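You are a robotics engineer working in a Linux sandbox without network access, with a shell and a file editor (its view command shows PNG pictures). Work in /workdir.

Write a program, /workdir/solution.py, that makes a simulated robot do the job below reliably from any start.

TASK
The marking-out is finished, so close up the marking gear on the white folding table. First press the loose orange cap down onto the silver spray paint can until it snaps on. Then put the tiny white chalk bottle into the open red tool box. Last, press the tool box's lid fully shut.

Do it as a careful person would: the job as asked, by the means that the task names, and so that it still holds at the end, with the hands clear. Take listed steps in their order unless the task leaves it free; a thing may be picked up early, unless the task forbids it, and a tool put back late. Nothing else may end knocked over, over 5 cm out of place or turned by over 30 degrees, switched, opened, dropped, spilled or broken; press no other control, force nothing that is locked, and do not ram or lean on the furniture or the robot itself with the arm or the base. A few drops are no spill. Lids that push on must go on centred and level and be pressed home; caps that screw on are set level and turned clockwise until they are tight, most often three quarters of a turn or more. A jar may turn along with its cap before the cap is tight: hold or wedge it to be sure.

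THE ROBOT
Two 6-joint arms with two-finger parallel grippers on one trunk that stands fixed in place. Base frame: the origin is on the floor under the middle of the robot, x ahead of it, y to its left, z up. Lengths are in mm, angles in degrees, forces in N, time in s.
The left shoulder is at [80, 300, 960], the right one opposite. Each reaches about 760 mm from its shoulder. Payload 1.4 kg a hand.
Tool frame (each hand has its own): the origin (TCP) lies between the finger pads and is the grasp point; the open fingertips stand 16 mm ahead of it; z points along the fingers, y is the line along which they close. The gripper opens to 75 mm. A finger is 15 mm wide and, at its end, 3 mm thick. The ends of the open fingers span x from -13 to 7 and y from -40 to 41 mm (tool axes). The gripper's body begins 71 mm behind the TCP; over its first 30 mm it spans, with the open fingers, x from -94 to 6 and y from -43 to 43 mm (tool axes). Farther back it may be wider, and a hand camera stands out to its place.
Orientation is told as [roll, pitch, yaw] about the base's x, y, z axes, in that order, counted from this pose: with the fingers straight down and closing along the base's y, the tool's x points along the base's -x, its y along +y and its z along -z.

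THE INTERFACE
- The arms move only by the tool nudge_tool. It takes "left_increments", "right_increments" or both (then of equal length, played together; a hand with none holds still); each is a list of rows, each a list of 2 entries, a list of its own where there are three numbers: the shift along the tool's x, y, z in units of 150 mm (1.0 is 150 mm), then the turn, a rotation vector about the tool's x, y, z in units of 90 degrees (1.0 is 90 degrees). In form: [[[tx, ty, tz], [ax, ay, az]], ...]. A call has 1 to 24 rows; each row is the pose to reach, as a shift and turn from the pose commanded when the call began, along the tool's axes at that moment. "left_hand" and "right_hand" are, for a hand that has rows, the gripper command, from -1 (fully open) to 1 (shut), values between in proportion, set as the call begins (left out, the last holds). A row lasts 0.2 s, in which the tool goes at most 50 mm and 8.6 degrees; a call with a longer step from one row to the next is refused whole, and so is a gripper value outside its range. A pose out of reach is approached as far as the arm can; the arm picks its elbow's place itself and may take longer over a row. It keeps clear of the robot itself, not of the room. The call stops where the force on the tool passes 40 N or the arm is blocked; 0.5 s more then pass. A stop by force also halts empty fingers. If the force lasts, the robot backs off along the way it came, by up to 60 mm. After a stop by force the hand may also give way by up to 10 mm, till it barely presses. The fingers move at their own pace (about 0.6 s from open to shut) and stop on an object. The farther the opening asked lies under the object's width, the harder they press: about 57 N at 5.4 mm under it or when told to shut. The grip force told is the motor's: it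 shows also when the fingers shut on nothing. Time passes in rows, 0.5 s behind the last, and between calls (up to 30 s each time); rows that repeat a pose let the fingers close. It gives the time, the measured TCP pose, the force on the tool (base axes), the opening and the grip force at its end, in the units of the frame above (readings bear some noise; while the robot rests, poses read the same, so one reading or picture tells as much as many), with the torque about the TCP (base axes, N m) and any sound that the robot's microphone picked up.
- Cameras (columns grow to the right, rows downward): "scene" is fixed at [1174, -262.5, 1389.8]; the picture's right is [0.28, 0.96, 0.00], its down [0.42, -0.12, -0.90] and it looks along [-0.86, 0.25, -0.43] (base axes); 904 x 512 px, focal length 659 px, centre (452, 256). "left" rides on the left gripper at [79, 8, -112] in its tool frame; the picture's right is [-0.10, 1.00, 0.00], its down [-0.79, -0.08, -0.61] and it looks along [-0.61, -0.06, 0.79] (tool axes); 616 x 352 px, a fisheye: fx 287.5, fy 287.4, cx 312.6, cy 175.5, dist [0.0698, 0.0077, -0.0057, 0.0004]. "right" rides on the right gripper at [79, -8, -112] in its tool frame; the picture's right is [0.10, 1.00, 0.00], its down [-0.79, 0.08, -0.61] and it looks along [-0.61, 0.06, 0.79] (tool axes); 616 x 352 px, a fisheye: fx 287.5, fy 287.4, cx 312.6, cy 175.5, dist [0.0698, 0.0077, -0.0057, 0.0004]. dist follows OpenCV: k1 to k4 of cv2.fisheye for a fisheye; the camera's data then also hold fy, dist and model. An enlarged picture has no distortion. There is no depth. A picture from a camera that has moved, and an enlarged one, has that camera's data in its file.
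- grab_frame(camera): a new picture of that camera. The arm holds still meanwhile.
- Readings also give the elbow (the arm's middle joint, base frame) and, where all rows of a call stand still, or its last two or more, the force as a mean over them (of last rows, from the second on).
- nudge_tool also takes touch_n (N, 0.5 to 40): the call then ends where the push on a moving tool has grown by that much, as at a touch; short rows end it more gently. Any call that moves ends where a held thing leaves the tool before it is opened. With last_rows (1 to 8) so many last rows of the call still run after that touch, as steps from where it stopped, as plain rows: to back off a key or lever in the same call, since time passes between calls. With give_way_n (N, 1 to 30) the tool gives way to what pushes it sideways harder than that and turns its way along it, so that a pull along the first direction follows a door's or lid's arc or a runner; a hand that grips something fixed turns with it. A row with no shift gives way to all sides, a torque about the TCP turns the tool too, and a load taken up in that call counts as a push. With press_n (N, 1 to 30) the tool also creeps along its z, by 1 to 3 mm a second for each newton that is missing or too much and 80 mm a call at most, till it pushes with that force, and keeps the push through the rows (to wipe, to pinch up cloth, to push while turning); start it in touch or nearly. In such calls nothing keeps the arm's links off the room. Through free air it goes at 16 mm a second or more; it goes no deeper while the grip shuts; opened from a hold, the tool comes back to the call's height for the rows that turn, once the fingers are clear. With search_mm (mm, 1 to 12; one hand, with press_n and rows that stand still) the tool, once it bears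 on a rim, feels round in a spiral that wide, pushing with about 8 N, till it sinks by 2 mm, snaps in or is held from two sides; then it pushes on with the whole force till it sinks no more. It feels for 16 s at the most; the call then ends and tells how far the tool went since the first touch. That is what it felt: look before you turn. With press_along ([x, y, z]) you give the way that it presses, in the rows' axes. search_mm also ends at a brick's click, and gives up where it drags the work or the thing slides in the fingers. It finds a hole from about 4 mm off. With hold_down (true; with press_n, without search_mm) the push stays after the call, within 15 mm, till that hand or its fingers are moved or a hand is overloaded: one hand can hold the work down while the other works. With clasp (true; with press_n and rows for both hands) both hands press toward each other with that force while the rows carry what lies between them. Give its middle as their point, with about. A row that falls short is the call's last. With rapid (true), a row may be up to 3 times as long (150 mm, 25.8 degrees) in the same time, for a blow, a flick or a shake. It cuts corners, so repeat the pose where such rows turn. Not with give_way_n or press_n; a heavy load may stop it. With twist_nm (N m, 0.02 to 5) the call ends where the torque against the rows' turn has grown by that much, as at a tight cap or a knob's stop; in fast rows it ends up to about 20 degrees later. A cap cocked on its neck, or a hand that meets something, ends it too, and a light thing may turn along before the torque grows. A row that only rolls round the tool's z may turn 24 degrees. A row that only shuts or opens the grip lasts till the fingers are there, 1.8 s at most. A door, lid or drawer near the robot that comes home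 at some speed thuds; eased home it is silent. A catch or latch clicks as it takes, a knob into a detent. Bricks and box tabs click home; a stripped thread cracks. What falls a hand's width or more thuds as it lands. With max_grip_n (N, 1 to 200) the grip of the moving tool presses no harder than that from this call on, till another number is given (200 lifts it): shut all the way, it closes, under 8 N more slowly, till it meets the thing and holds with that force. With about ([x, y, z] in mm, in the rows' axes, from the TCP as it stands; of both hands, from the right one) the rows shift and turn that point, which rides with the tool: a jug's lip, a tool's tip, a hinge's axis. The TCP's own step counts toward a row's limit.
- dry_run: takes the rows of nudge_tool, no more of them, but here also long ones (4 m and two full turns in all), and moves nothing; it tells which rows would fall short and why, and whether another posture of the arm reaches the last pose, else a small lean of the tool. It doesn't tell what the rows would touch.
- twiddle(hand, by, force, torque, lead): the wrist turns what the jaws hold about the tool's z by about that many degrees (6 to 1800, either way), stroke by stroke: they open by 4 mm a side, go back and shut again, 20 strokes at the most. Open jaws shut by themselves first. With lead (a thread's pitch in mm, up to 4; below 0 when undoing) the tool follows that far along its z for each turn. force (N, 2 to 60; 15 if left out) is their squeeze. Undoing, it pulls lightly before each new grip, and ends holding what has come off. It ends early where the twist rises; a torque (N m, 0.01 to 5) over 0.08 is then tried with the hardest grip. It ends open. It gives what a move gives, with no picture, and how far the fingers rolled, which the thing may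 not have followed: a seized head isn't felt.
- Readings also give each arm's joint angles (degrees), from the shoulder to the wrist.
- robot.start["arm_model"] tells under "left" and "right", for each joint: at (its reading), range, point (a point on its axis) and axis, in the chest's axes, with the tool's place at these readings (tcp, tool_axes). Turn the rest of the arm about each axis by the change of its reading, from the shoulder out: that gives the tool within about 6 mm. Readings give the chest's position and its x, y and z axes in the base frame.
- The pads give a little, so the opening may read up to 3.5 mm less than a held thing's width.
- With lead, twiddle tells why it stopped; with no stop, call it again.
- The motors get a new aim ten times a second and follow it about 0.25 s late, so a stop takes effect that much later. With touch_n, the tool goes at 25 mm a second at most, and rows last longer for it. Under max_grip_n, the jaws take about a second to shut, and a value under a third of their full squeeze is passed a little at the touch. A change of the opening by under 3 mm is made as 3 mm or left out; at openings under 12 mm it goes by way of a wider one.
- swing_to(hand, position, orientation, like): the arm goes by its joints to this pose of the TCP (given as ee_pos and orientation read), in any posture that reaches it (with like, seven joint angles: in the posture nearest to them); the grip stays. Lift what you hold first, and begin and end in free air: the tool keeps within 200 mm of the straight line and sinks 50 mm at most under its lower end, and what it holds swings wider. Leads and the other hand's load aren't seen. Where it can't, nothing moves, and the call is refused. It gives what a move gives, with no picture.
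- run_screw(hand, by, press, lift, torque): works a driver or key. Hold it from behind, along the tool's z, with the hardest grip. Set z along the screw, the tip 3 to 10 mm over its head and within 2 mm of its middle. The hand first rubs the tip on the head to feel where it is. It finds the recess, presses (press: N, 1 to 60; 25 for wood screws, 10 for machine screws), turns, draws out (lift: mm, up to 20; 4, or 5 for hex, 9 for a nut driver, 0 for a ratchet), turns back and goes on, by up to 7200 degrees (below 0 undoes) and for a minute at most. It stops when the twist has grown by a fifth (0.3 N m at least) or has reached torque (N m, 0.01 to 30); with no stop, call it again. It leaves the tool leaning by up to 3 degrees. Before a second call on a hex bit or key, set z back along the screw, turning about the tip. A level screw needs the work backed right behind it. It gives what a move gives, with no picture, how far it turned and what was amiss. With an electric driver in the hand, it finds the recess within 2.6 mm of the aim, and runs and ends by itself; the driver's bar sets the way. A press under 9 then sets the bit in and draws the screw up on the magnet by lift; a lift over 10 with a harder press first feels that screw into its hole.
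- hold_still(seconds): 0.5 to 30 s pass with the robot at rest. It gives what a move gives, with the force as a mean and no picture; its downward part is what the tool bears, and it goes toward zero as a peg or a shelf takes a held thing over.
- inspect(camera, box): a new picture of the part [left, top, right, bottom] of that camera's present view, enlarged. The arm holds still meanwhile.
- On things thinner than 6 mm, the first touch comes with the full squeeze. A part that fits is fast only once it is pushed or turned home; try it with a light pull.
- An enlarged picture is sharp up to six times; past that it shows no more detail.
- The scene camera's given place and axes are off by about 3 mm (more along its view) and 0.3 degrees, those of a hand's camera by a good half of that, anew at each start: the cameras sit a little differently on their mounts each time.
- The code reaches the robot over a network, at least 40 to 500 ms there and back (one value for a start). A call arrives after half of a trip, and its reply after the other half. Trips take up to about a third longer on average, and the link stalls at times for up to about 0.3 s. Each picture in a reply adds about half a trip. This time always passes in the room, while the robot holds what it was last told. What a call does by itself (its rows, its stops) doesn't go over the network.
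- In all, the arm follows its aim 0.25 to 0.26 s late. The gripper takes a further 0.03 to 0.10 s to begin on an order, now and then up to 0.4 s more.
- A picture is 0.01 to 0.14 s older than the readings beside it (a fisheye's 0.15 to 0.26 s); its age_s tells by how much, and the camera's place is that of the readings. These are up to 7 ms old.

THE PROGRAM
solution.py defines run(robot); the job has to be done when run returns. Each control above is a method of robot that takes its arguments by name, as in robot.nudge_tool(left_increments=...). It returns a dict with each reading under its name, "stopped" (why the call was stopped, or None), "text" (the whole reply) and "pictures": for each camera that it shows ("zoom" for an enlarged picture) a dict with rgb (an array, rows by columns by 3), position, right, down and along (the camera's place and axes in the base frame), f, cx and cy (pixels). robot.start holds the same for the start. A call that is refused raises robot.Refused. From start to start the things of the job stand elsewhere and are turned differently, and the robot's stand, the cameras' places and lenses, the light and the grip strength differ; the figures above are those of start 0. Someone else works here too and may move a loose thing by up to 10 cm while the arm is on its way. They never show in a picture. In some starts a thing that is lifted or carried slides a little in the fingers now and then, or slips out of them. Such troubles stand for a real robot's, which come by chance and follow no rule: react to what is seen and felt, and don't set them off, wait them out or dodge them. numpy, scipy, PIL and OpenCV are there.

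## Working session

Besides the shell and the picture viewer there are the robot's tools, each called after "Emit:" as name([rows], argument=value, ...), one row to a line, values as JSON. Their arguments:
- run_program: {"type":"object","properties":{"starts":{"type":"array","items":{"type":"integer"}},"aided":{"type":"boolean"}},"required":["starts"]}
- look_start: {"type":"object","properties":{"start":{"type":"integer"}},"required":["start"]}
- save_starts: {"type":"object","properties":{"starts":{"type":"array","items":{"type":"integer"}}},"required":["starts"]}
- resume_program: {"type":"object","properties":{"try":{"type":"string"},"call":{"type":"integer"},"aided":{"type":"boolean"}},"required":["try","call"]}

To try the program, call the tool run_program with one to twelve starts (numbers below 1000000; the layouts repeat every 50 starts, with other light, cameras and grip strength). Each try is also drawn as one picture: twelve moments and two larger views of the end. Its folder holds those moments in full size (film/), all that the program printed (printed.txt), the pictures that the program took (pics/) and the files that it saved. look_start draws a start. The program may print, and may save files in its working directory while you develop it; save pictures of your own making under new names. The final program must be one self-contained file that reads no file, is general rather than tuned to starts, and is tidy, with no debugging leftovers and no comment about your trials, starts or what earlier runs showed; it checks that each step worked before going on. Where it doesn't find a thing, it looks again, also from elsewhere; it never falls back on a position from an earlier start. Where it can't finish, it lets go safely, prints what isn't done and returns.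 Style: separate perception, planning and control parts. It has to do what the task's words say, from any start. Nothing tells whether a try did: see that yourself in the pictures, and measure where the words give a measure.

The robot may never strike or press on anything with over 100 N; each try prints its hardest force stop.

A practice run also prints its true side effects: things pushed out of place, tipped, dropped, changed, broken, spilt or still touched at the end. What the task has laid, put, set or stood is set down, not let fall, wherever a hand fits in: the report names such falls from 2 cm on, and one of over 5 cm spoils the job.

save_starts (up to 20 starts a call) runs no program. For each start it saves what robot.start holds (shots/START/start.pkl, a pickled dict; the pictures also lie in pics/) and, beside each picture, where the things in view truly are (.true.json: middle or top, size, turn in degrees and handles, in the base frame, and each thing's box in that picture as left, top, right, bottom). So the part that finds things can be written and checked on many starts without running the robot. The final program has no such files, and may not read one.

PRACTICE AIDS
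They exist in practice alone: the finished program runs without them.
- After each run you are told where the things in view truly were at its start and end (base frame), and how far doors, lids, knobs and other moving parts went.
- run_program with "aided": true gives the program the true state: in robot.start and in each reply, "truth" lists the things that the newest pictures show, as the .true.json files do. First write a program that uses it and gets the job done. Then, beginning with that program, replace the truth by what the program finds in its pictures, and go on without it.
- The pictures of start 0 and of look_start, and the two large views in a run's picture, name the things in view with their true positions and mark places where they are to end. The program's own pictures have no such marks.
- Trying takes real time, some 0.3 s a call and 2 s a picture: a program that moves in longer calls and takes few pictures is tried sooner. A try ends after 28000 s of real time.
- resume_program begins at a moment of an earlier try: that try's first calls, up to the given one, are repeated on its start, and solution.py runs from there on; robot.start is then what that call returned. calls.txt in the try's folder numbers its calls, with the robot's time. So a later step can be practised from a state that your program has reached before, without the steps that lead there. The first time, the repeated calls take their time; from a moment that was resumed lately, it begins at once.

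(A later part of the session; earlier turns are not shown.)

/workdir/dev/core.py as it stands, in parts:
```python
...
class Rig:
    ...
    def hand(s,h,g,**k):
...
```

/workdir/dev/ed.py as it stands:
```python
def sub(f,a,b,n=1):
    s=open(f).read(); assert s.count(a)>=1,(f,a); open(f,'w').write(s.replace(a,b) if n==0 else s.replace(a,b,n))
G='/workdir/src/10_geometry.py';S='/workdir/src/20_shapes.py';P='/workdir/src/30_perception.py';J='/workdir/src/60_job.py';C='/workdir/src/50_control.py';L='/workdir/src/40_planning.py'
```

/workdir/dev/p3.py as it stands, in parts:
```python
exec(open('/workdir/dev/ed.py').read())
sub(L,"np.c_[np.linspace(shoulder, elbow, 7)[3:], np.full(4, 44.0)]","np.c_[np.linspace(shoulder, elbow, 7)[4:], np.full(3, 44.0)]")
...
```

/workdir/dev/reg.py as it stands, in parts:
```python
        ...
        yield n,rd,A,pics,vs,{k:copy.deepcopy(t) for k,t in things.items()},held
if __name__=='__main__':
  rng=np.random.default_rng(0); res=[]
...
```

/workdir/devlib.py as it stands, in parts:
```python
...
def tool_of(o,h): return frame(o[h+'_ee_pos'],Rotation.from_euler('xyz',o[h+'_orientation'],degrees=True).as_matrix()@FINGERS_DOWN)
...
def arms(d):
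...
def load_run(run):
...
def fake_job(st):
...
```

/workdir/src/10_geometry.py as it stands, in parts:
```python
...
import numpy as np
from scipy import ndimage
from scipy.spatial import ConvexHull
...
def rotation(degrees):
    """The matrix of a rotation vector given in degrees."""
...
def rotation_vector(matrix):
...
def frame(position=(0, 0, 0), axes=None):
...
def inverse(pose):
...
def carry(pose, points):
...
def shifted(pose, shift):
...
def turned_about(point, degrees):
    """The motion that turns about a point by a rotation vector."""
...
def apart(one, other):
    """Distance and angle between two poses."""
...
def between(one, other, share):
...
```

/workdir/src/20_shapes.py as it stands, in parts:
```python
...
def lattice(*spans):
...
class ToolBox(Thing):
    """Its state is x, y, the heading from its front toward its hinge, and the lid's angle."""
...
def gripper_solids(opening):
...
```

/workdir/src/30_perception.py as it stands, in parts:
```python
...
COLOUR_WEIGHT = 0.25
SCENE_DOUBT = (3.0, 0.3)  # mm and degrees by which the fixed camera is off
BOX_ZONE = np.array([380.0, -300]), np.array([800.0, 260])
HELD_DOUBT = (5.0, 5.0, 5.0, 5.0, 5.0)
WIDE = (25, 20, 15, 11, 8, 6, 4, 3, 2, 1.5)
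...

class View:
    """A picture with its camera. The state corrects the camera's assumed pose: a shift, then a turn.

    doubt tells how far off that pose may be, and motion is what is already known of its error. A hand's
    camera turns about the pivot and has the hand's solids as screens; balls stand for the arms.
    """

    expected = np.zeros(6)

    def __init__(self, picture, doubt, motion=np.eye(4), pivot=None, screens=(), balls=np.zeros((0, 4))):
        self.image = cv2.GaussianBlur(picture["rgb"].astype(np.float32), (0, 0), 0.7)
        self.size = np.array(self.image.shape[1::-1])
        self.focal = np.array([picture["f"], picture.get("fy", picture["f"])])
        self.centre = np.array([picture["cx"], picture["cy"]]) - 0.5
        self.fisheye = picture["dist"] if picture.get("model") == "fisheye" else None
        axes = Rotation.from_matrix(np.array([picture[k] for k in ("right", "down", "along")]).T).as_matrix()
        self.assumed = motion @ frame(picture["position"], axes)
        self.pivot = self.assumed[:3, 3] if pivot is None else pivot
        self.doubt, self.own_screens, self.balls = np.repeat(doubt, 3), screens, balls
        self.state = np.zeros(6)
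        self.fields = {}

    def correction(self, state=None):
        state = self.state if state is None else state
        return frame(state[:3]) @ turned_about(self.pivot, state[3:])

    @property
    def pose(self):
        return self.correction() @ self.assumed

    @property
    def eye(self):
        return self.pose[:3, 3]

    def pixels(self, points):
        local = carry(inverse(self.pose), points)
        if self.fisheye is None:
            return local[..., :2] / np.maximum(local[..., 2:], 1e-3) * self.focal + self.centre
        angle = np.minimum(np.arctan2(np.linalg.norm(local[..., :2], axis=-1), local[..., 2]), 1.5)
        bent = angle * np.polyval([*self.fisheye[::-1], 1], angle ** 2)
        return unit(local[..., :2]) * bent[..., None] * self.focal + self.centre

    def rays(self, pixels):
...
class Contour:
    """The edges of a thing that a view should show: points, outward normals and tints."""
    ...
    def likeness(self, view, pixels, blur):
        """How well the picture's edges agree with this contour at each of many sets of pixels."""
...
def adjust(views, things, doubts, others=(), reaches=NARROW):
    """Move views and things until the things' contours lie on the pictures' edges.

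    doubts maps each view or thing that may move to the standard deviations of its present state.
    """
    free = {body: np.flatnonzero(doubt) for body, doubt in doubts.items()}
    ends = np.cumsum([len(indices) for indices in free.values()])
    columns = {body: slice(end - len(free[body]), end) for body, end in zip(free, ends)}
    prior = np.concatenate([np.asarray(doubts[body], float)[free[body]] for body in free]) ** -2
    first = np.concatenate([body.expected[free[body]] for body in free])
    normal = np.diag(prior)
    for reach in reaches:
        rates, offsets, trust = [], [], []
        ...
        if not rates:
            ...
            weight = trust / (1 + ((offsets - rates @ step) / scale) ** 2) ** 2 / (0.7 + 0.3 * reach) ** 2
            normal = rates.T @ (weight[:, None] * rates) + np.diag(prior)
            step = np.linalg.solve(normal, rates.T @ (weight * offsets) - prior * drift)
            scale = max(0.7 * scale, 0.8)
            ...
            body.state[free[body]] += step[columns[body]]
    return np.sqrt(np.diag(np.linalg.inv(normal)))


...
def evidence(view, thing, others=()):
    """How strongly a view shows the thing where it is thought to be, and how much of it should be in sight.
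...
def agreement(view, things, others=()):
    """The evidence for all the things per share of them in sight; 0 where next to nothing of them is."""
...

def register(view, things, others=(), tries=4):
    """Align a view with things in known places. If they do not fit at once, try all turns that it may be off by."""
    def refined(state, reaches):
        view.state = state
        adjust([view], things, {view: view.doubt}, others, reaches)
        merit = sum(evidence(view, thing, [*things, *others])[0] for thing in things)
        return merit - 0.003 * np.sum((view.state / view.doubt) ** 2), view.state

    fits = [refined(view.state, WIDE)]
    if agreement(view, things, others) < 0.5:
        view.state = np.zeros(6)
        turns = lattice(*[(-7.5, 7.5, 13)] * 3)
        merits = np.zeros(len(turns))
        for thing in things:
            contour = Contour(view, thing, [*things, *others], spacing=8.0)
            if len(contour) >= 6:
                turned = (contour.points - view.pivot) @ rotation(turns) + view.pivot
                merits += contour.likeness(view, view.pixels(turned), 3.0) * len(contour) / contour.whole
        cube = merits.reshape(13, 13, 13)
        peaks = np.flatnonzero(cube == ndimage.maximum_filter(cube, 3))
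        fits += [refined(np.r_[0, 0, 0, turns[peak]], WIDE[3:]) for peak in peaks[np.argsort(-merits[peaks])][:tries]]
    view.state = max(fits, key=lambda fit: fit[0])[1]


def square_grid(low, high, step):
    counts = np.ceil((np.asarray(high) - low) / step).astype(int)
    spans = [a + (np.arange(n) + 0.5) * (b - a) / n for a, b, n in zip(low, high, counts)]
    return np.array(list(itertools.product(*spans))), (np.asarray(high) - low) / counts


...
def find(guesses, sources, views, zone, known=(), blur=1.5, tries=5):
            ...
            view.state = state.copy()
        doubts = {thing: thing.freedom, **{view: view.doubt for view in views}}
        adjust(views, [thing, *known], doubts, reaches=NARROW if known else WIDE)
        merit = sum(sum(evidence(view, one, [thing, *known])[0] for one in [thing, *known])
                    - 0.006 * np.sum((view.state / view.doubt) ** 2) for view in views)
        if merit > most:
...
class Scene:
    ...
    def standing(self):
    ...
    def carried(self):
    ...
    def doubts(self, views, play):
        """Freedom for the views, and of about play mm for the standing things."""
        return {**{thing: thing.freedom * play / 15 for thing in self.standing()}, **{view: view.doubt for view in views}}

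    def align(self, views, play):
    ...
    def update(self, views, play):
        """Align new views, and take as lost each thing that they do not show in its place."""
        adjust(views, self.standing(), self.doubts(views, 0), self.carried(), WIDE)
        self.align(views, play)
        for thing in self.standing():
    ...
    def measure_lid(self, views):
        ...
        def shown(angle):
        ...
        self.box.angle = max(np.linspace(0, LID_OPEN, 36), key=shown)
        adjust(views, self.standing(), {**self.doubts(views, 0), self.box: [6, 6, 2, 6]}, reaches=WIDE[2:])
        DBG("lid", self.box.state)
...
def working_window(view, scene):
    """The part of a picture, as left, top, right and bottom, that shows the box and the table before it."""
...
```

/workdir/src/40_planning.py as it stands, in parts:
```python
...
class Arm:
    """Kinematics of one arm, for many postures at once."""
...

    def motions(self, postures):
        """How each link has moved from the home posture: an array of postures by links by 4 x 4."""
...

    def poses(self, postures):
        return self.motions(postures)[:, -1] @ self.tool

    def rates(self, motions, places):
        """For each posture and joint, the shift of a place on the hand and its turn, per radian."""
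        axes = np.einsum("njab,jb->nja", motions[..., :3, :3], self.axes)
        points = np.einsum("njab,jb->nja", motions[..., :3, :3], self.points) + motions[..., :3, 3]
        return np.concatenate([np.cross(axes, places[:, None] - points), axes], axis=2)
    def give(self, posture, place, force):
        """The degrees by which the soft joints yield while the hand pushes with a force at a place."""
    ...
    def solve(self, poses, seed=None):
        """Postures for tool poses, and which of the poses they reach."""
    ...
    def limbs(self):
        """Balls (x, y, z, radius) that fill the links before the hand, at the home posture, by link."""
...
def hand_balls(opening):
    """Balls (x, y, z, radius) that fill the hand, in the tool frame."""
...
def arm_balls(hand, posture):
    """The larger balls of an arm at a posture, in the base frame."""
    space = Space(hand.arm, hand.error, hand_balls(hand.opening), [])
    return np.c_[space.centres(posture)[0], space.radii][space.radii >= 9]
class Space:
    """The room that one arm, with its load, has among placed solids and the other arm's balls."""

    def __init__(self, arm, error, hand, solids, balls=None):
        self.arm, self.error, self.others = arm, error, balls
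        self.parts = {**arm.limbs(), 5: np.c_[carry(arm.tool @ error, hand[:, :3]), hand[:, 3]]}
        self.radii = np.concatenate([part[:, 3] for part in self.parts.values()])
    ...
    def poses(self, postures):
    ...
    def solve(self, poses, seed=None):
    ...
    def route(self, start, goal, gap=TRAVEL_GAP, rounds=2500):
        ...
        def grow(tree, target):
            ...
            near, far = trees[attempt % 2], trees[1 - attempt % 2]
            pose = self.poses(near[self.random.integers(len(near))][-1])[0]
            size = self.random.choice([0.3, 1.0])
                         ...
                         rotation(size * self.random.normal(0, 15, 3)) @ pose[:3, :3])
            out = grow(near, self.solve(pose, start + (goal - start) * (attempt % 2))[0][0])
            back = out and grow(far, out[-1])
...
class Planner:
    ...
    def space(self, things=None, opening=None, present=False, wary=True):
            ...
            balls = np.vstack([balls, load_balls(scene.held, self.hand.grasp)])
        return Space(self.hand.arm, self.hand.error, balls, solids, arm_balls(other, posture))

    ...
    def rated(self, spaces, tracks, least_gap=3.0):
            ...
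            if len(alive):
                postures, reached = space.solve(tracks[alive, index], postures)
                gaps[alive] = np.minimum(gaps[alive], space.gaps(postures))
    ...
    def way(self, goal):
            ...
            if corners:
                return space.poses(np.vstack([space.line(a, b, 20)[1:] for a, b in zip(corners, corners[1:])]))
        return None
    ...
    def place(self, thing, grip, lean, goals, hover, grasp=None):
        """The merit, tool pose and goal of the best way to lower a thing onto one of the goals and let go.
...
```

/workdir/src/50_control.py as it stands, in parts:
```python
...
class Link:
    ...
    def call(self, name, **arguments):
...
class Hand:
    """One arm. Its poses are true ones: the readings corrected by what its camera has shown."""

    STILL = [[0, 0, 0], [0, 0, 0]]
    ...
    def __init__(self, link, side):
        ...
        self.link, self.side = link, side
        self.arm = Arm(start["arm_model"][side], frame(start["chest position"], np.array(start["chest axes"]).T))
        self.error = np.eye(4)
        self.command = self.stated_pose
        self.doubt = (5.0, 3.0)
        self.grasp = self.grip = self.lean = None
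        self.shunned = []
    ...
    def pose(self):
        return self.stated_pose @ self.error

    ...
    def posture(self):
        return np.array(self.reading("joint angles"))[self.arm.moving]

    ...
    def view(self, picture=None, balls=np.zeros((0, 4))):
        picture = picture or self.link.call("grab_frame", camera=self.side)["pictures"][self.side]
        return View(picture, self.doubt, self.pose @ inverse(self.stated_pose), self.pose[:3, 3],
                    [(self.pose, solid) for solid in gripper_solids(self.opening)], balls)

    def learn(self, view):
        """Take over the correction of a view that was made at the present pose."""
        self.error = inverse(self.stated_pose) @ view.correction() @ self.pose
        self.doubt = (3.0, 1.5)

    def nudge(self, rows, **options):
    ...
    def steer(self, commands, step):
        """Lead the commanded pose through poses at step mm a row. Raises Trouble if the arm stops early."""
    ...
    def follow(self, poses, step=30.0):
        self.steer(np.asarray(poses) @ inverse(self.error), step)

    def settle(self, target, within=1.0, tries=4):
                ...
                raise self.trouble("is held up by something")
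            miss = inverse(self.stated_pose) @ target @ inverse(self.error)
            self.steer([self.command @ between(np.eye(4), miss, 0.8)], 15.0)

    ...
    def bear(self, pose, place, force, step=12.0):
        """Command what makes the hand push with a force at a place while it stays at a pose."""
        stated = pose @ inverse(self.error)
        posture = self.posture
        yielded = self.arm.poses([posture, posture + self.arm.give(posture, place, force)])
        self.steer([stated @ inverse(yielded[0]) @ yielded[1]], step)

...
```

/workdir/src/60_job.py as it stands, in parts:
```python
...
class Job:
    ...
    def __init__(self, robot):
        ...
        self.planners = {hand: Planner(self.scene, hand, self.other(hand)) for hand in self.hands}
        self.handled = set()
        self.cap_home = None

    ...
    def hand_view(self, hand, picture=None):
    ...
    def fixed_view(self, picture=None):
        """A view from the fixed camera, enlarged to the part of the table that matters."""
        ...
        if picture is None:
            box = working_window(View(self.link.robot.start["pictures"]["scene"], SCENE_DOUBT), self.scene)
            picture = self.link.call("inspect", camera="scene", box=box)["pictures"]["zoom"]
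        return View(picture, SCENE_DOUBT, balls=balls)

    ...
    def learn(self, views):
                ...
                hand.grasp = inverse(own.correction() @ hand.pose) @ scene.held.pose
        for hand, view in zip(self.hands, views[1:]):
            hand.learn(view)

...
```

View /workdir/view/a.png

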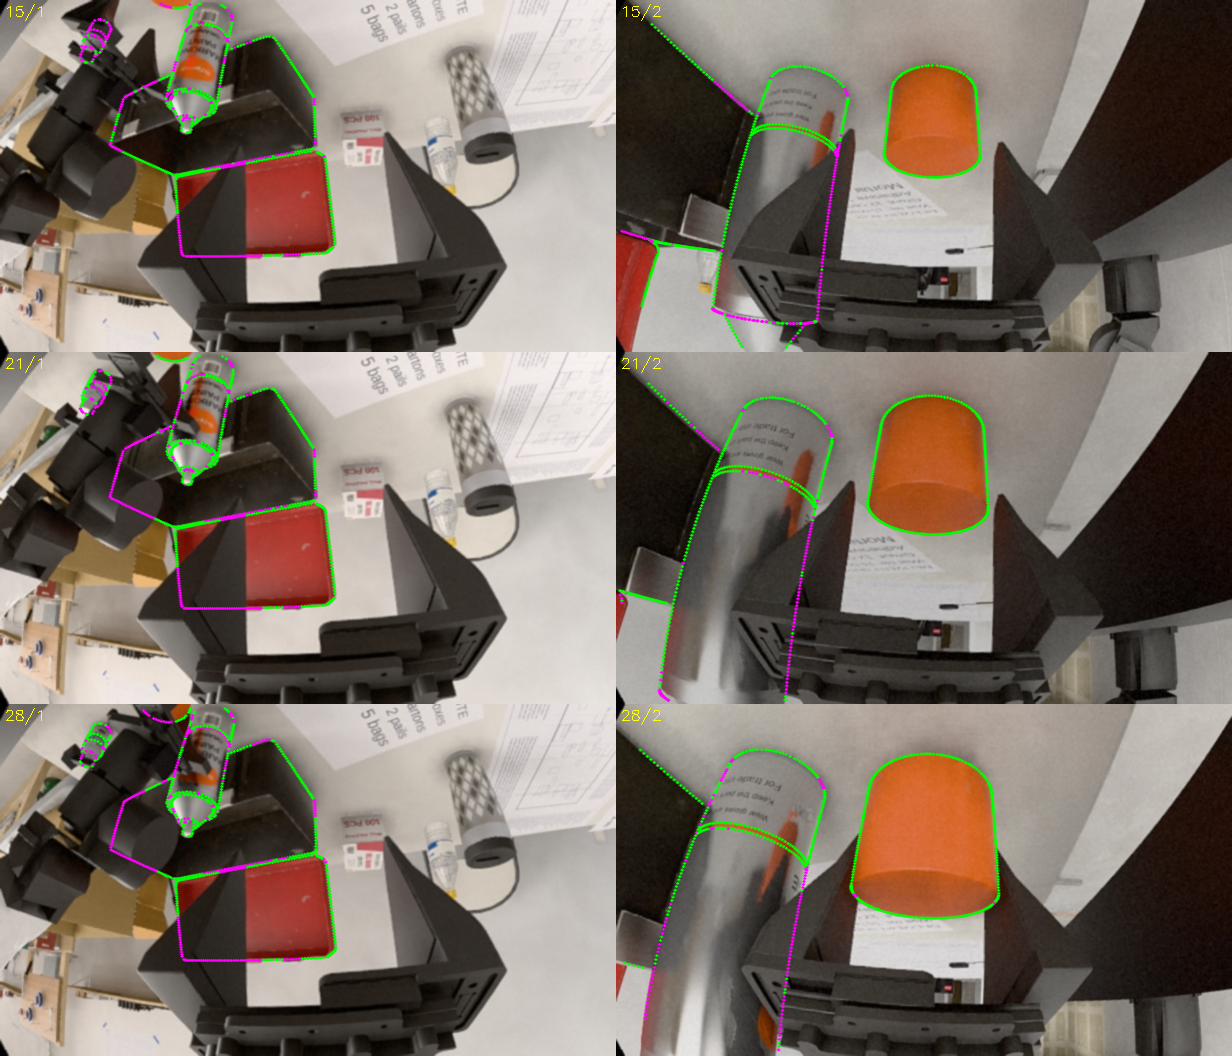

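```bash
cd /workdir; cat > dev/errs.py <<'E'
import sys; sys.path.insert(0,'/workdir')
from devlib import *
NAMES={'cap':'marking paint cap','can':'marking paint can','bottle':'chalk bottle'}
for run in sys.argv[1:]:
    st,log,SN=load_run(run); out={'left':[], 'right':[]}
    for n in sorted({i for i,*_ in SN if i}):
        sn=[s for s in SN if s[0]==n and s[1] in('check','joint')]
        if not sn: continue
        rd=([st]+[r for _,_,r in log[:n] if 'left_ee_pos' in r])[-1]
        TR={t['name']:t for _,_,r in [(0,0,st)]+log[:n] for t in r.get('truth',[]) or []}
        pics=[list(log[j][2]['pictures'].values())[0] for j in range(n) if log[j][0] in('inspect','grab_frame')][-3:]
        for k,h in((1,'left'),(2,'right')):
            tool=tool_of(rd,h)
            near=[(np.linalg.norm(np.array(TR[NAMES[s[2]]]['centre'])-tool[:3,3]),s) for s in sn if s[2] in NAMES and s[1]=='check' and NAMES[s[2]] in TR]
            if not near: continue
            d,s=min(near,key=lambda x:x[0])
            if d>150: continue
            g=np.r_[s[3][:2]-np.array(TR[NAMES[s[2]]]['centre'][:2]),0]
            a,c=sn[-1][4][k]; true=c@a@inverse(View(pics[k],(1,1)).assumed)@tool
            out[h].append((n,true[:3,3]-g-tool[:3,3],rotation_vector(tool[:3,:3].T@true[:3,:3])))
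    for h in out:
        if out[h]: print(run,h,' | '.join(f"{t.round().astype(int)}{r.round().astype(int)}" for n,t,r in out[h][1::2]))
E
python dev/errs.py 018_start0 018_start4 019_start5 019_start6 021_start7 021_start8 021_start10 021_start11 | sed 's/  */ /g'
```

```text
Traceback (most recent call last):
  File "/workdir/dev/errs.py", line 19, in <module>
    a,c=sn[-1][4][k]; true=c@a@inverse(View(pics[k],(1,1)).assumed)@tool
        ~~~~~~~~~^^^
IndexError: list index out of range
```

```bash
cd /workdir; python dev/errs.py 019_start5 019_start6 021_start7 021_start8 021_start10 021_start11 | sed 's/  */ /g'
```

```text
019_start5 left [ 8 6 -5][-1 2 7]
019_start5 right [ 12 -16 -11][ 0 5 -2] | [ 5 -12 -10][ 1 5 -1] | [ 6 -13 -10][ 1 5 -1]
019_start6 right [2 4 1][-1 -1 -6] | [-1 5 2][-1 -1 -5] | [-1 4 2][ 0 -1 -4] | [-3 2 6][-1 0 -4] | [3 5 5][ 0 0 -6]
021_start7 right [-4 4 1][-1 -1 -1] | [-3 6 2][-1 0 0] | [-5 5 3][-1 -1 0] | [-2 2 7][ 0 -1 -1]
021_start8 left [ 1 3 -2][ 0 0 -3] | [-1 0 -2][ 0 1 -3] | [-1 4 0][-1 1 -3]
021_start8 right [-2 -2 -3][-2 3 -1]
021_start10 left [ 9 14 -9][0 4 1] | [ 7 8 -7][-1 4 1] | [ 6 9 -9][-2 3 1]
021_start10 right [ -4 -10 -2][-2 1 4]
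021_start11 left [ 3 15 -13][ 3 5 -1] | [ 3 13 -14][0 6 1] | [ 4 14 -15][0 6 1]
021_start11 right [-5 3 9][ 0 -2 0]
```

```bash
cd /workdir; cat > dev/errs.py <<'E'
import sys; sys.path.insert(0,'/workdir')
from devlib import *
NAMES={'cap':'marking paint cap','can':'marking paint can','bottle':'chalk bottle','tool box':'tool box'}
for run in sys.argv[1:]:
    st,log,SN=load_run(run); out={'left':[], 'right':[]}; A=arms(st)
    for n in sorted({i for i,*_ in SN if i}):
        sn=[s for s in SN if s[0]==n and s[1] in('check','joint')]
        if not sn: continue
        rd=([st]+[r for _,_,r in log[:n] if 'left_ee_pos' in r])[-1]
        TR={t['name']:t for _,_,r in [(0,0,st)]+log[:n] for t in r.get('truth',[]) or []}
        pics=[list(log[j][2]['pictures'].values())[0] for j in range(n) if log[j][0] in('inspect','grab_frame')][-3:]
        for k,h in((1,'left'),(2,'right')):
            tool=tool_of(rd,h)
            near=[(np.linalg.norm(np.array(TR[NAMES[s[2]]]['centre'])-tool[:3,3]),s) for s in sn if s[1]=='check' and NAMES[s[2]] in TR]
            d,s=min(near,key=lambda x:x[0])
            g=np.r_[s[3][:2]-np.array(TR[NAMES[s[2]]]['centre'][:2]),0]
            a,c=sn[-1][4][k]; true=shifted(c@a@inverse(View(pics[k],(1,1)).assumed)@tool,-g)
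            arm=A[h]; arm.limits=arm.limits*0+[-400,400]; q=np.array(rd[h+'_joint angles'])[arm.moving]
            q2=arm.solve(true@inverse(tool)@arm.poses(q)[0],q)[0][0]
            if not out[h] or np.abs(q-out[h][-1][1]).max()>20: out[h].append((n,q,q2-q,d,apart(arm.poses(q)[0],tool)[0]))
    for h in out:
        print(run,h)
        for n,q,dq,d,m in out[h]: print('  ',n,q.round().astype(int),dq,round(d),round(m,1))
E
python dev/errs.py 019_start5 021_start8 021_start10 | sed 's/  */ /g'
```

```text
019_start5 left
 8 [ 43 -9 105 80 93 43] [ 0.5 -0.2 0.3 1.2 0.5 -6.4] 411 0.2
 15 [-19 -29 109 72 71 -22] [-0.4 0.7 -1. 1.8 -0.4 -7.6] 312 0.5
 81 [ 52 11 135 -4 76 -11] [-0.6 0.7 -0.7 1.7 -0.5 -8.4] 67 0.3
 99 [ 32 61 54 32 64 -28] [ 0.4 1. -1.2 1.6 1.5 -7.1] 75 0.6
 134 [-18 -32 108 74 73 -24] [-0.5 1.6 -0. 0.5 -1.1 -7.6] 267 0.4
 149 [ -3 -10 105 78 88 -22] [-1.5 1.1 -0.3 0.4 -0.8 -9.2] 227 0.4
 175 [ 41 -11 107 80 94 49] [-0.7 0.6 -0.7 1. -0.3 -8.8] 175 0.4
019_start5 right
 8 [29 17 78 80 90 4] [ 3.2 4.8 -5.1 5.7 4.2 3.7] 320 0.1
 15 [ 64 28 109 10 83 -7] [-1.6 1.9 -2. 4.7 0.8 -1.9] 79 0.2
 33 [57 43 44 60 88 -2] [ -1. 6. -10.2 9.4 0.9 -1.6] 159 0.3
 73 [56 31 64 51 87 -2] [-1. 3.5 -5. 6.6 0.6 -2. ] 72 0.8
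 81 [-10 -31 109 68 74 -19] [-1.9 1.8 -0.5 2.9 -0.8 -2.9] 396 0.2
 134 [ 15 25 83 4 106 6] [-0.8 2.7 -4.9 8.4 -0.4 -1.1] 319 0.5
 149 [ 50 -9 104 74 94 26] [-1.4 -0.3 1.2 1.7 0.3 -2.5] 303 0.3
 156 [34 28 72 52 88 -1] [-0.4 2.8 -4.3 5.7 1. -1.7] 195 0.3
 175 [ 55 -21 116 63 102 28] [-0.2 2.4 -2.4 4.9 1.2 -0.8] 307 0.3
021_start8 left
 7 [ 43 -9 105 80 93 43] [-5.6 -0.5 0.3 0.3 -1.9 -4.1] 452 0.3
 14 [ 24 -6 146 15 72 -36] [-0.8 0.9 -0.5 0.4 -0.2 2. ] 78 0.4
 31 [39 20 79 52 88 -8] [-0.2 0.8 -1. 1.1 0.7 2.8] 157 0.6
 70 [-18 -28 107 72 72 -31] [-1.9 0.1 -0.3 0.9 -0.9 1.7] 364 0.6
 123 [ 14 40 58 19 109 6] [ 0.7 -7.6 13.4 -5.8 1.2 3.1] 321 0.8
 135 [ 22 -16 142 -18 111 3] [-1.6 -1.2 3.1 -3. -0.9 4.2] 202 0.3
 140 [29 30 72 43 88 -8] [-0.2 -0.1 0.1 0.5 1.2 2.7] 115 0.6
021_start8 right
 7 [29 16 78 80 90 5] [ 1.1 6.2 -7.9 4.2 -0.1 2.3] 353 0.3
 14 [-11 -29 109 70 79 -21] [-2.6 -1.2 0.1 0.2 -3.7 -2.8] 358 0.9
 70 [ 49 29 112 46 138 99] [-1. -1.9 1.8 -2.3 -2.9 -3.5] 61 0.6
 92 [ 31 65 53 21 58 -32] [ -0.8 13.5 -27.2 16.4 0.3 -1.8] 71 0.4
 123 [-11 -32 111 72 76 -22] [-5.1 0.6 -1.5 1.5 -5.2 -5.8] 389 0.2
021_start10 left
 9 [ 44 -9 105 80 93 43] [-3. 5.8 -4.2 2.7 -0.2 -3.7] 452 0.2
 15 [ 50 4 131 25 79 -22] [-2. 2.7 -1.7 2.7 1.3 -2.9] 85 0.4
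 31 [37 11 86 59 93 7] [-1.7 4.1 -4.3 4.3 -0.1 -2.1] 165 0.3
 60 [-17 -29 107 72 71 -26] [-0.7 2.5 -0.1 1.1 -0.1 -0.7] 296 0.5
 81 [ 43 -9 104 79 96 42] [-2. 1.8 -0.6 1.7 1.3 -2.8] 183 0.4
 94 [-14 -28 106 73 72 -24] [-2. 4.3 -1.5 1.5 -1. -3.2] 288 0.2
021_start10 right
 9 [ 15 9 87 79 89 -10] [-2.8 6.8 -8.4 6.6 -2.1 0.3] 316 0.2
 15 [-10 -30 109 69 77 -24] [-2.6 1.4 -0.4 1.4 -2.5 1.2] 341 0.4
 60 [ 26 2 133 29 75 -50] [-2.4 1.4 -1.7 3.7 -1. 1.1] 76 0.1
 81 [ 15 12 83 78 90 -14] [-1. 0.7 -0.5 2.1 -1.1 2.3] 302 0.5
 94 [12 34 97 29 96 7] [-0.4 0.2 -0.5 2.2 -0.4 3.3] 142 0.6
 116 [ 2 17 102 -16 93 -3] [ 0.2 1.7 0.1 -1.1 -0.1 3.5] 308 0.4
 127 [ 14 -23 130 24 118 18] [ 1. 1.8 -0.7 0.8 0.8 3.7] 262 0.6
 133 [22 21 83 50 87 -7] [-0.9 -0.3 0.5 1.5 -0.2 2.7] 190 0.6
```

```bash
cd /workdir; cp -r src /tmp/src_before_calib; python - <<'E'
exec(open('/workdir/dev/ed.py').read())
# ---- perception
sub(P,'''SCENE_DOUBT = (3.0, 0.3)  # mm and degrees by which the fixed camera is off
''','')
sub(P,'''class View:
    """A picture with its camera. The state corrects the camera's assumed pose: a shift, then a turn.

    doubt tells how far off that pose may be, and motion is what is already known of its error. A hand's
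    camera turns about the pivot and has the hand's solids as screens; balls stand for the arms.
    """

    expected = np.zeros(6)

    def __init__(self, picture, doubt, motion=np.eye(4), pivot=None, screens=(), balls=np.zeros((0, 4))):
''','''class Calibration:
    """A running estimate of the errors that put a camera elsewhere than stated; they drift between views."""

    def __init__(self, doubts, drifts):
        self.errors = np.zeros(len(doubts))
        self.doubt = self.first_doubt = variances(doubts)
        self.drift = variances(drifts)

    def learn(self, view):
        self.errors, self.doubt = view.state.copy(), view.doubt_left + self.drift


def variances(deviations):
    return np.diag(np.square(deviations, dtype=float))


class View:
    """A picture with its camera. Its state is the errors of its calibration, as far as this picture shows them.

    motion is what the known errors do to the camera's stated pose; modes tell how a change in each error
    shifts it further, and turns it about the pivot. Screens are the solids of the hand that carries the
    camera, and balls stand for the arms.
    """

    def __init__(self, picture, calibration, motion, pivot, modes, screens=(), balls=np.zeros((0, 4))):
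''')
sub(P,'''        self.pivot = self.assumed[:3, 3] if pivot is None else pivot
        self.doubt, self.own_screens, self.balls = np.repeat(doubt, 3), screens, balls
        self.state = np.zeros(6)
        self.fields = {}

    def correction(self, state=None):
        state = self.state if state is None else state
        return frame(state[:3]) @ turned_about(self.pivot, state[3:])
''','''        self.calibration, self.pivot, self.modes = calibration, pivot, modes
        self.own_screens, self.balls = screens, balls
        self.expected, self.state = calibration.errors, calibration.errors.copy()
        self.doubt = self.doubt_left = calibration.doubt
        self.fields = {}

    def correction(self, state=None):
        twist = self.modes @ ((self.state if state is None else state) - self.expected)
        return frame(twist[:3]) @ turned_about(self.pivot, twist[3:])

    @property
    def surprise(self):
        """The squared number of standard deviations by which the state is off what was expected."""
        return (self.state - self.expected) @ np.linalg.solve(self.doubt, self.state - self.expected)
''')
sub(P,'''    doubts maps each view or thing that may move to the standard deviations of its present state.
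    """
    free = {body: np.flatnonzero(doubt) for body, doubt in doubts.items()}
''','''    doubts maps each view or thing that may move to the covariance of its expected state.
    """
    free = {body: np.flatnonzero(np.diag(doubt)) for body, doubt in doubts.items()}
''')
sub(P,'''    prior = np.concatenate([np.asarray(doubts[body], float)[free[body]] for body in free]) ** -2
''','''    normal = prior = np.linalg.inv(linalg.block_diag(*(doubts[body][np.ix_(free[body], free[body])] for body in free)))
''')
sub(P,'''    normal = np.diag(prior)
''','')
sub(P,'''rates) + np.diag(prior)
            step = np.linalg.solve(normal, rates.T @ (weight * offsets) - prior * drift)''','''rates) + prior
            step = np.linalg.solve(normal, rates.T @ (weight * offsets) - prior @ drift)''')
sub(P,'''    return np.sqrt(np.diag(np.linalg.inv(normal)))
''','''    for view in free.keys() & views:
        view.doubt_left = np.linalg.inv(normal)[columns[view], columns[view]]
''')
s=open(P).read(); a=s.index('def register('); b=s.index('def square_grid')
s=s[:a]+'''def register(view, things, others=(), tries=4):
    """Align a view with things in known places. If they fit badly, try all errors that the wrist may have."""
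    def refined(state, doubt, reaches):
        view.state, view.doubt = state, doubt
        adjust([view], things, {view: doubt}, others, reaches)
        merit = sum(evidence(view, thing, [*things, *others])[0] for thing in things)
        return merit - 0.002 * view.surprise, view.state, doubt

    fits = [refined(view.state, view.doubt, WIDE)]
    if view.own_screens and agreement(view, things, others) < 0.45:
        view.state = view.expected
        changes = lattice(*[(-9, 9, 15)] * 3) @ np.eye(len(view.state))[3:6]
        shifts, turns = np.split(changes @ view.modes.T, 2, axis=1)
        merits = np.zeros(len(changes))
        for thing in things:
            contour = Contour(view, thing, [*things, *others], spacing=8.0)
            if len(contour) >= 6:
                points = (contour.points - view.pivot - shifts[:, None]) @ rotation(turns) + view.pivot
                merits += contour.likeness(view, view.pixels(points), 3.0) * len(contour) / contour.whole
        peaks = np.flatnonzero(merits == ndimage.maximum_filter(merits.reshape(15, 15, 15), 3).ravel())
        for peak in peaks[np.argsort(-merits[peaks])][:tries]:
            merit, *fit = refined(view.expected + changes[peak], view.calibration.first_doubt, WIDE[3:])
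            fits.append((merit - 0.15, *fit))
    _, view.state, view.doubt = max(fits, key=lambda fit: fit[0])


'''+s[b:]
open(P,'w').write(s)
sub(P,"doubts = {thing: thing.freedom, **","doubts = {thing: variances(thing.freedom), **")
sub(P,"0.006 * np.sum((view.state / view.doubt) ** 2) for","0.006 * view.surprise for")
sub(P,"return {**{thing: thing.freedom * play / 15 for thing in self.standing()}, **{view: view.doubt for view in views}}",
"""return {**{thing: variances(thing.freedom * play / 15) for thing in self.standing()},
                **{view: view.doubt for view in views}}""")
sub(P,"self.box: [6, 6, 2, 6]}","self.box: variances([6, 6, 2, 6])}")
sub(P,"HELD_DOUBT = (5.0, 5.0, 5.0, 5.0, 5.0)","HELD_DOUBT = np.eye(5) * 5.0 ** 2")
sub(P,'''        adjust(views, self.standing(), self.doubts(views, 0), self.carried(), WIDE)
        self.align(views, play)''','''        for view in views:
            register(view, self.standing(), self.carried())
        self.align(views, play)''')
sub(G,"from scipy import ndimage","from scipy import linalg, ndimage")
# ---- planning
sub(L,'''    def motions(self, postures):''','''    def calibrated(self, errors):
        """The arm as it truly is, given the errors in its six joints' readings and in its place."""
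        arm = copy.copy(self)
        arm.home, arm.points, arm.tool = self.home - errors[:6], self.points + errors[6:], shifted(self.tool, errors[6:])
        return arm

    def modes(self, posture):
        """How the tool shifts (mm) and turns (degrees) with each of those errors."""
        rates = self.rates(self.motions(posture), self.poses(posture)[:, :3, 3])[0] * np.repeat([np.pi / 180, 1], 3)
        return np.c_[rates.T, np.eye(6, 3)]

    def motions(self, postures):''')
sub(L,"space = Space(hand.arm, hand.error, hand_balls(hand.opening), [])","space = Space(hand.arm, hand_balls(hand.opening), [])")
sub(L,'''    def __init__(self, arm, error, hand, solids, balls=None):
        self.arm, self.error, self.others = arm, error, balls
        self.parts = {**arm.limbs(), 5: np.c_[carry(arm.tool @ error, hand[:, :3]), hand[:, 3]]}''','''    def __init__(self, arm, hand, solids, balls=None):
        self.arm, self.others = arm, balls
        self.parts = {**arm.limbs(), 5: np.c_[carry(arm.tool, hand[:, :3]), hand[:, 3]]}''')
sub(L,'''    def poses(self, postures):
        return self.arm.poses(postures) @ self.error

    def solve(self, poses, seed=None):
        return self.arm.solve(np.asarray(poses) @ inverse(self.error), seed)

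''','')
sub(L,"pose = self.poses(near[","pose = self.arm.poses(near[")
sub(L,"out = grow(near, self.solve(pose,","out = grow(near, self.arm.solve(pose,")
sub(L,"Space(self.hand.arm, self.hand.error, balls,","Space(self.hand.arm, balls,")
sub(L,"space.solve(","space.arm.solve(",0)
sub(L,"space.poses(","space.arm.poses(",0)
# ---- control
sub(C,'''    """One arm. Its poses are true ones: the readings corrected by what its camera has shown."""
''','''    """One arm. Its poses are true ones: the readings corrected by what its camera has shown of their errors."""
''')
sub(C,'''        self.arm = Arm(start["arm_model"][side], frame(start["chest position"], np.array(start["chest axes"]).T))
        self.error = np.eye(4)
        self.command = self.stated_pose
        self.doubt = (5.0, 3.0)
''','''        self.stated_arm = Arm(start["arm_model"][side], frame(start["chest position"], np.array(start["chest axes"]).T))
        self.calibration = Calibration([1.0, 1.0, 1.0, 2.5, 2.0, 4.0, 5, 5, 5], [0.2, 0.2, 0.2, 0.5, 0.5, 0.7, 1, 1, 1])
        self.command = self.stated_pose
''')
sub(C,'''    @property
    def stated_pose(self):''','''    @property
    def arm(self):
        return self.stated_arm.calibrated(self.calibration.errors)

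    def misplacements(self, postures):
        """The motions from the stated to the true tool pose at postures."""
        return self.arm.poses(postures) @ inverse(self.stated_arm.poses(postures))

    def stated(self, poses):
        """What the readings will be at true poses."""
        return inverse(self.misplacements(self.arm.solve(poses)[0])) @ poses

    @property
    def stated_pose(self):''')
sub(C,"return self.stated_pose @ self.error","return self.misplacements(self.posture)[0] @ self.stated_pose")
sub(C,"[self.arm.moving]","[self.stated_arm.moving]")
sub(C,'''        return View(picture, self.doubt, self.pose @ inverse(self.stated_pose), self.pose[:3, 3],
                    [(self.pose, solid) for solid in gripper_solids(self.opening)], balls)

    def learn(self, view):
        """Take over the correction of a view that was made at the present pose."""
        self.error = inverse(self.stated_pose) @ view.correction() @ self.pose
        self.doubt = (3.0, 1.5)
''','''        pose, posture = self.pose, self.posture
        return View(picture, self.calibration, self.misplacements(posture)[0], pose[:3, 3], self.arm.modes(posture),
                    [(pose, solid) for solid in gripper_solids(self.opening)], balls)
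''')
sub(C,"self.steer(np.asarray(poses) @ inverse(self.error), step)","self.steer(self.stated(np.asarray(poses)), step)")
sub(C,"miss = inverse(self.stated_pose) @ target @ inverse(self.error)\n            self.steer([self.command @ between(np.eye(4), miss, 0.8)], 15.0)",
"self.steer([self.command @ between(np.eye(4), inverse(self.pose) @ target, 0.8)], 15.0)")
sub(C,'''        stated = pose @ inverse(self.error)
        posture = self.posture
        yielded = self.arm.poses([posture, posture + self.arm.give(posture, place, force)])
        self.steer([stated @ inverse(yielded[0]) @ yielded[1]], step)''','''        posture = self.posture
        yielded = self.stated_arm.poses([posture, posture + self.arm.give(posture, place, force)])
        self.steer(self.stated(pose) @ inverse(yielded[0]) @ yielded[1], step)''')
# ---- job
sub(J,'''        self.handled = set()
''','''        self.fixed = Calibration([3, 3, 3, 0.3, 0.3, 0.3], [0.3, 0.3, 0.3, 0.03, 0.03, 0.03])
        self.handled = set()
''')
sub(J,'''            box = working_window(View(self.link.robot.start["pictures"]["scene"], SCENE_DOUBT), self.scene)
            picture = self.link.call("inspect", camera="scene", box=box)["pictures"]["zoom"]
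        return View(picture, SCENE_DOUBT, balls=balls)''','''            box = working_window(self.fixed_view(self.link.robot.start["pictures"]["scene"]), self.scene)
            picture = self.link.call("inspect", camera="scene", box=box)["pictures"]["zoom"]
        place, (shift, turn) = np.array(picture["position"]), np.split(self.fixed.errors, 2)
        return View(picture, self.fixed, frame(shift) @ turned_about(place, turn), place + shift, np.eye(6), balls=balls)''')
sub(J,'''        for hand, view in zip(self.hands, views[1:]):
            hand.learn(view)''','''        for view in views:
            if agreement(view, scene.standing(), scene.carried()) > 0.3:
                view.calibration.learn(view)''')
E
cat > dev/cal.py <<'E'
"""Replay hand views against TRUE things: innovation of the calibration filter."""
import sys; sys.path.insert(0,'/workdir')
from devlib import *
import devlib
NAMES={'cap':'marking paint cap','can':'marking paint can','bottle':'chalk bottle','tool box':'tool box'}
CL={'cap':Cap,'can':Can,'bottle':Bottle}
def replay(run,cal=None,verbose=True):
    st,log,SN=load_run(run); job=fake_job(st); res=[]
    if cal:
        for h in job.hands: h.calibration=Calibration(*cal)
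    lines={h.side:[] for h in job.hands}; lastq={}
    for n in sorted({i for i,*_ in SN}):
        sn=[s for s in SN if s[0]==n]
        job.link.readings=([st]+[r for _,_,r in log[:n] if 'left_ee_pos' in r])[-1]
        TR={t['name']:t for _,_,r in [(0,0,st)]+log[:n] for t in r.get('truth',[]) or []}
        pics=[list(log[j][2]['pictures'].values())[0] for j in range(n) if log[j][0] in('inspect','grab_frame')][-3:] if n else [st['pictures'][c] for c in('scene','left','right')]
        T=[];O=[]
        for name in {s[2] for s in sn}:
            s=[s for s in sn if s[2]==name][-1]; t=TR.get(NAMES[name])
            if t is None: continue
            if name=='tool box': T.append(ToolBox(*t['centre'][:2],t['yaw']+90,s[3][3]))
            else:
                x=CL[name](0,0); x.state=s[3].copy(); x.state[:3]+=t['centre']-x.middle; (O if s[1] in('joint','held') else T).append(x)
        if not T: continue
        for h,p in zip(job.hands,pics[1:]):
            v=job.hand_view(h,p); register(v,T,O); a=agreement(v,T,O)
            adjust([v],T,{v:v.doubt,**{t:variances(t.freedom*0.1) for t in T}},O)
            d=apart(v.correction()@h.pose,h.pose); far=np.abs(h.posture-lastq.get(h.side,1e3)).max()>15; lastq[h.side]=h.posture
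            near=min(np.linalg.norm(t.middle-h.pose[:3,3]) for t in T)<170
            if a>0.3: v.calibration.learn(v)
            res.append((n,far,near,*d,a))
            if far or a<0.4 or d[0]>4: lines[h.side].append(f"{n}{'*' if near else ''}:{d[0]:.0f}/{d[1]:.1f}"+(f"({a:.2f})" if a<0.45 else '')+('!' if v.doubt is v.calibration.first_doubt and n else ''))
    if verbose:
        for h in job.hands: print(run,h.side[0],h.calibration.errors,*lines[h.side],flush=True)
    return np.array(res)
if __name__=='__main__':
    for run in sys.argv[1:]: replay(run)
E
export OMP_NUM_THREADS=1; (python dev/cal.py 021_start12 021_start8 019_start5 > /tmp/r1.txt 2>&1 &  python dev/cal.py 021_start10 019_start6 021_start11 021_start7 > /tmp/r2.txt 2>&1; wait); cat /tmp/r1.txt /tmp/r2.txt | sed 's/  */ /g'
```

```text
021_start12 l [ -0.7 1. -1.1 6.2 -1.8 1. 16.4 5.7 -11.2] 0:12/3.8 8:13/2.8 15*:7/0.3 31:5/0.3 39:3/0.8
021_start12 r [ 0.7 1.2 -0.8 -2.2 0.7 2.6 -7.7 -2.9 5.5] 0:4/2.9 8:3/1.3 15:5/1.1 31:4/0.3 39*:4/0.8 58*:3/0.7 85*:4/0.4 103*:4/0.5(0.07) 111*:0/0.0(0.00) 115*:0/0.0(0.00) 121*:6/0.7
021_start8 l [-0.5 0.5 -1.4 1.2 0.5 2.4 -2.8 0.1 -4.9] 0:3/3.0 7:3/0.3 14*:4/0.7 31*:2/0.4 70:5/1.0 123:4/0.5(0.37) 135:2/0.4 140*:2/0.4
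021_start8 r [ -0.6 0.1 -1.9 0.4 -2.5 -1.2 -10.9 -9.1 -2.5] 0:5/2.5 7:3/0.2 14:5/0.5 70*:4/0.5 92*:0/0.0(0.00) 100*:0/0.0(0.00) 108*:0/0.0(0.00) 114*:6/0.8 123:2/0.6
019_start5 l [-0. 0.6 -1.2 1.7 0.1 -7.8 -0.6 -0.2 -1.3] 0:11/3.1(0.37) 8:10/4.6 15:5/0.9 81*:4/0.6 99*:0/0.0(0.00) 106*:0/0.0(0.00) 114*:0/0.0(0.00) 120*:0/0.0(0.00) 126*:8/1.3 134:3/0.7 149:1/0.6 156:1/0.4 175:2/0.4
019_start5 r [-0.3 0.6 -0.6 4.1 1.1 -1.7 3.8 2.4 -0.5] 0:13/3.2 8:4/0.5 15*:6/1.2 33*:3/0.3 81:4/0.6 134:8/0.6(0.42) 149:5/0.9 156*:4/0.5 175:2/0.7
021_start10 l [-0.1 0.9 -0.7 3.2 0.2 -0.4 10.6 4.6 -6.8] 0:8/2.3 9:9/1.6 15*:3/0.5 31*:5/1.1 41*:6/1.2 53*:8/1.2 60:3/1.4 81:4/1.0 94:3/1.1
021_start10 r [ 0.1 -0.1 -0.3 2. -0. 3.2 3.4 -7.1 -3. ] 0:11/3.5 9:2/0.3 15:3/1.0 60*:4/1.3 81:5/0.9 94:5/0.6 116:5/1.2(0.41) 127:2/0.7 133*:1/0.7
019_start6 l [ -1. -0. -0.6 -1.6 -0.6 -1.1 -16.2 1.9 -3. ] 0:11/1.4 8:11/1.3 15:3/0.7 133:4/0.9 140:3/0.6
019_start6 r [ -0.6 0.5 -0.4 -1.7 -1.2 -5.2 -11.3 -0.8 3.1] 0:6/4.2 8:2/0.6 15*:10/1.0 35*:5/0.7 73*:4/0.6 90*:0/0.0(0.00) 95*:0/0.0(0.00) 103:0/0.0(0.00) 108:0/0.0(0.00) 114*:4/0.4 120:3/0.4(0.37) 133:4/0.8 140*:4/0.8 157:3/0.7
021_start11 l [-0.2 0.5 -0.3 4.8 -0.5 -0.2 16. 4.2 -6.8] 0:10/3.0 8:14/2.6 14*:8/1.1 31*:4/0.8 64:3/1.0 82:1/0.4(0.37) 87:0/0.2(0.36)
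021_start11 r [ -0.8 0.5 -1. -1.9 -0.7 0.1 -15.2 -0.6 1.4] 0:5/2.5 8:5/0.7 14:5/0.2 64*:4/0.3 82:3/0.5
021_start7 l [-0.9 0.1 -0. 0.3 -0.7 -1. -6.3 2.1 -2.7] 0:6/1.1 8:6/0.9 16:3/1.1
021_start7 r [-0.1 0.8 -0.1 -1.9 -1.1 -0.1 -6.2 -1.7 6.6] 0:3/2.4 8:4/0.5 16*:6/0.9 34*:4/0.6 71*:4/0.5 92*:0/0.0(0.00) 98*:0/0.0(0.00) 103*:0/0.0(0.00) 109*:6/0.4
```

```bash
cd /workdir; cat > dev/cal2.py <<'E'
import sys; sys.path.insert(0,'/workdir'); sys.path.insert(0,'/workdir/dev')
from cal import *
import devlib
c0=Arm.calibrated; m0=Arm.modes
def calibrated(self,e):
    a=c0(self,e[:9]); a.tool=a.tool@frame(e[9:12],rotation(e[12:15])); return a
def modes(self,q):
    R=self.poses(q)[0][:3,:3]; return np.c_[m0(self,q),linalg.block_diag(R,R)]
Arm.calibrated=calibrated; Arm.modes=modes
I=Hand.__init__
def init(s,l,side):
    C=devlib.Calibration; devlib.Calibration=lambda a,b: C(list(a)+[1]*6,list(b)+[1]*6); I(s,l,side); devlib.Calibration=C
Hand.__init__=init
V={'base':([1,1,1,2.5,2,4,8,8,8]+[.01]*6,[.2,.2,.2,.5,.5,.7,1,1,1]+[.01]*6),
   'tool':([1,1,1,2.5,2,4,5,5,5,5,5,5,.01,.01,.01],[.2,.2,.2,.5,.5,.7,1,1,1]+[.01]*6),
   'toolrot':([1,1,1,2,2,4,5,5,5,4,4,4,2,2,2],[.2,.2,.2,.5,.5,.7,1,1,1]+[.01]*6),
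   'lowq':([1,1,1,2,2,4,5,5,5,4,4,4,2,2,2],[.12,.12,.12,.3,.3,.5,.5,.5,.5]+[.01]*6)}
for k in sys.argv[1:]:
    R=np.vstack([replay(r,V[k],k=='toolrot' and r in('021_start12','021_start11')) for r in '021_start12 021_start8 019_start5 021_start10 019_start6 021_start11 021_start7'.split()])
    ok=R[:,5]>.4; m=ok&(R[:,0]>10)&(R[:,1]>0)
    print(k,'new posture',np.sqrt((R[m,3:5]**2).mean(0)).round(2).tolist(),'near',np.sqrt((R[m&(R[:,2]>0),3:5]**2).mean(0)).round(2).tolist(),'first',np.sqrt((R[ok&(R[:,0]>0)&(R[:,0]<10),3:5]**2).mean(0)).round(2).tolist(),flush=True)
E
export OMP_NUM_THREADS=1; (python dev/cal2.py base tool > /tmp/r1.txt 2>&1 &  python dev/cal2.py toolrot lowq > /tmp/r2.txt 2>&1; wait); cat /tmp/r1.txt /tmp/r2.txt | sed 's/  */ /g'
```

```text
base new posture [4.3, 0.76] near [4.8, 0.72] first [8.34, 1.81]
tool new posture [5.12, 0.75] near [6.34, 0.72] first [8.27, 1.89]
021_start12 l [-0.8 0.6 0.2 5. -1.8 0. 13.6 0.5 -5.1 0. 4.3 0.7 0.1 0.1 -1. ] 0:11/3.9 8:15/3.2 15*:9/1.4 31:4/0.2 39:6/0.9
021_start12 r [ 0.6 1.3 -0.7 -2. 0.4 1.2 -9.1 -1.2 5.3 -0.4 -2.2 -1.6 0.3 -0.2 1.1] 0:3/3.2 8:4/1.3 15:5/0.9 31:4/0.1 39*:5/1.1 58*:5/0.8 85*:5/0.4 103*:3/0.2(0.07) 111*:0/0.0(0.00) 115*:0/0.0(0.00) 121*:5/0.8
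021_start11 l [-0.2 0.7 0.1 4.7 -0.4 -0.7 15.4 0.1 -4.9 0.3 4. -1.3 -0. -0.4 -0.5] 0:7/3.5 8:14/3.2 14*:11/1.3 31*:3/0.7 64:3/0.9 82:1/0.5(0.37) 87:0/0.2(0.36)
021_start11 r [ -0.6 0.4 -0.8 -1.9 -0.2 0. -15.9 1.6 0.5 -0.5 -1.3 -0.9 -0.6 -0.1 0.1] 0:5/2.9 8:5/0.4 14:6/1.1 64*:4/0.4 82:4/0.7
toolrot new posture [5.04, 0.84] near [6.22, 0.88] first [8.37, 2.02]
lowq new posture [4.55, 0.81] near [5.83, 0.92] first [8.44, 1.97]
```

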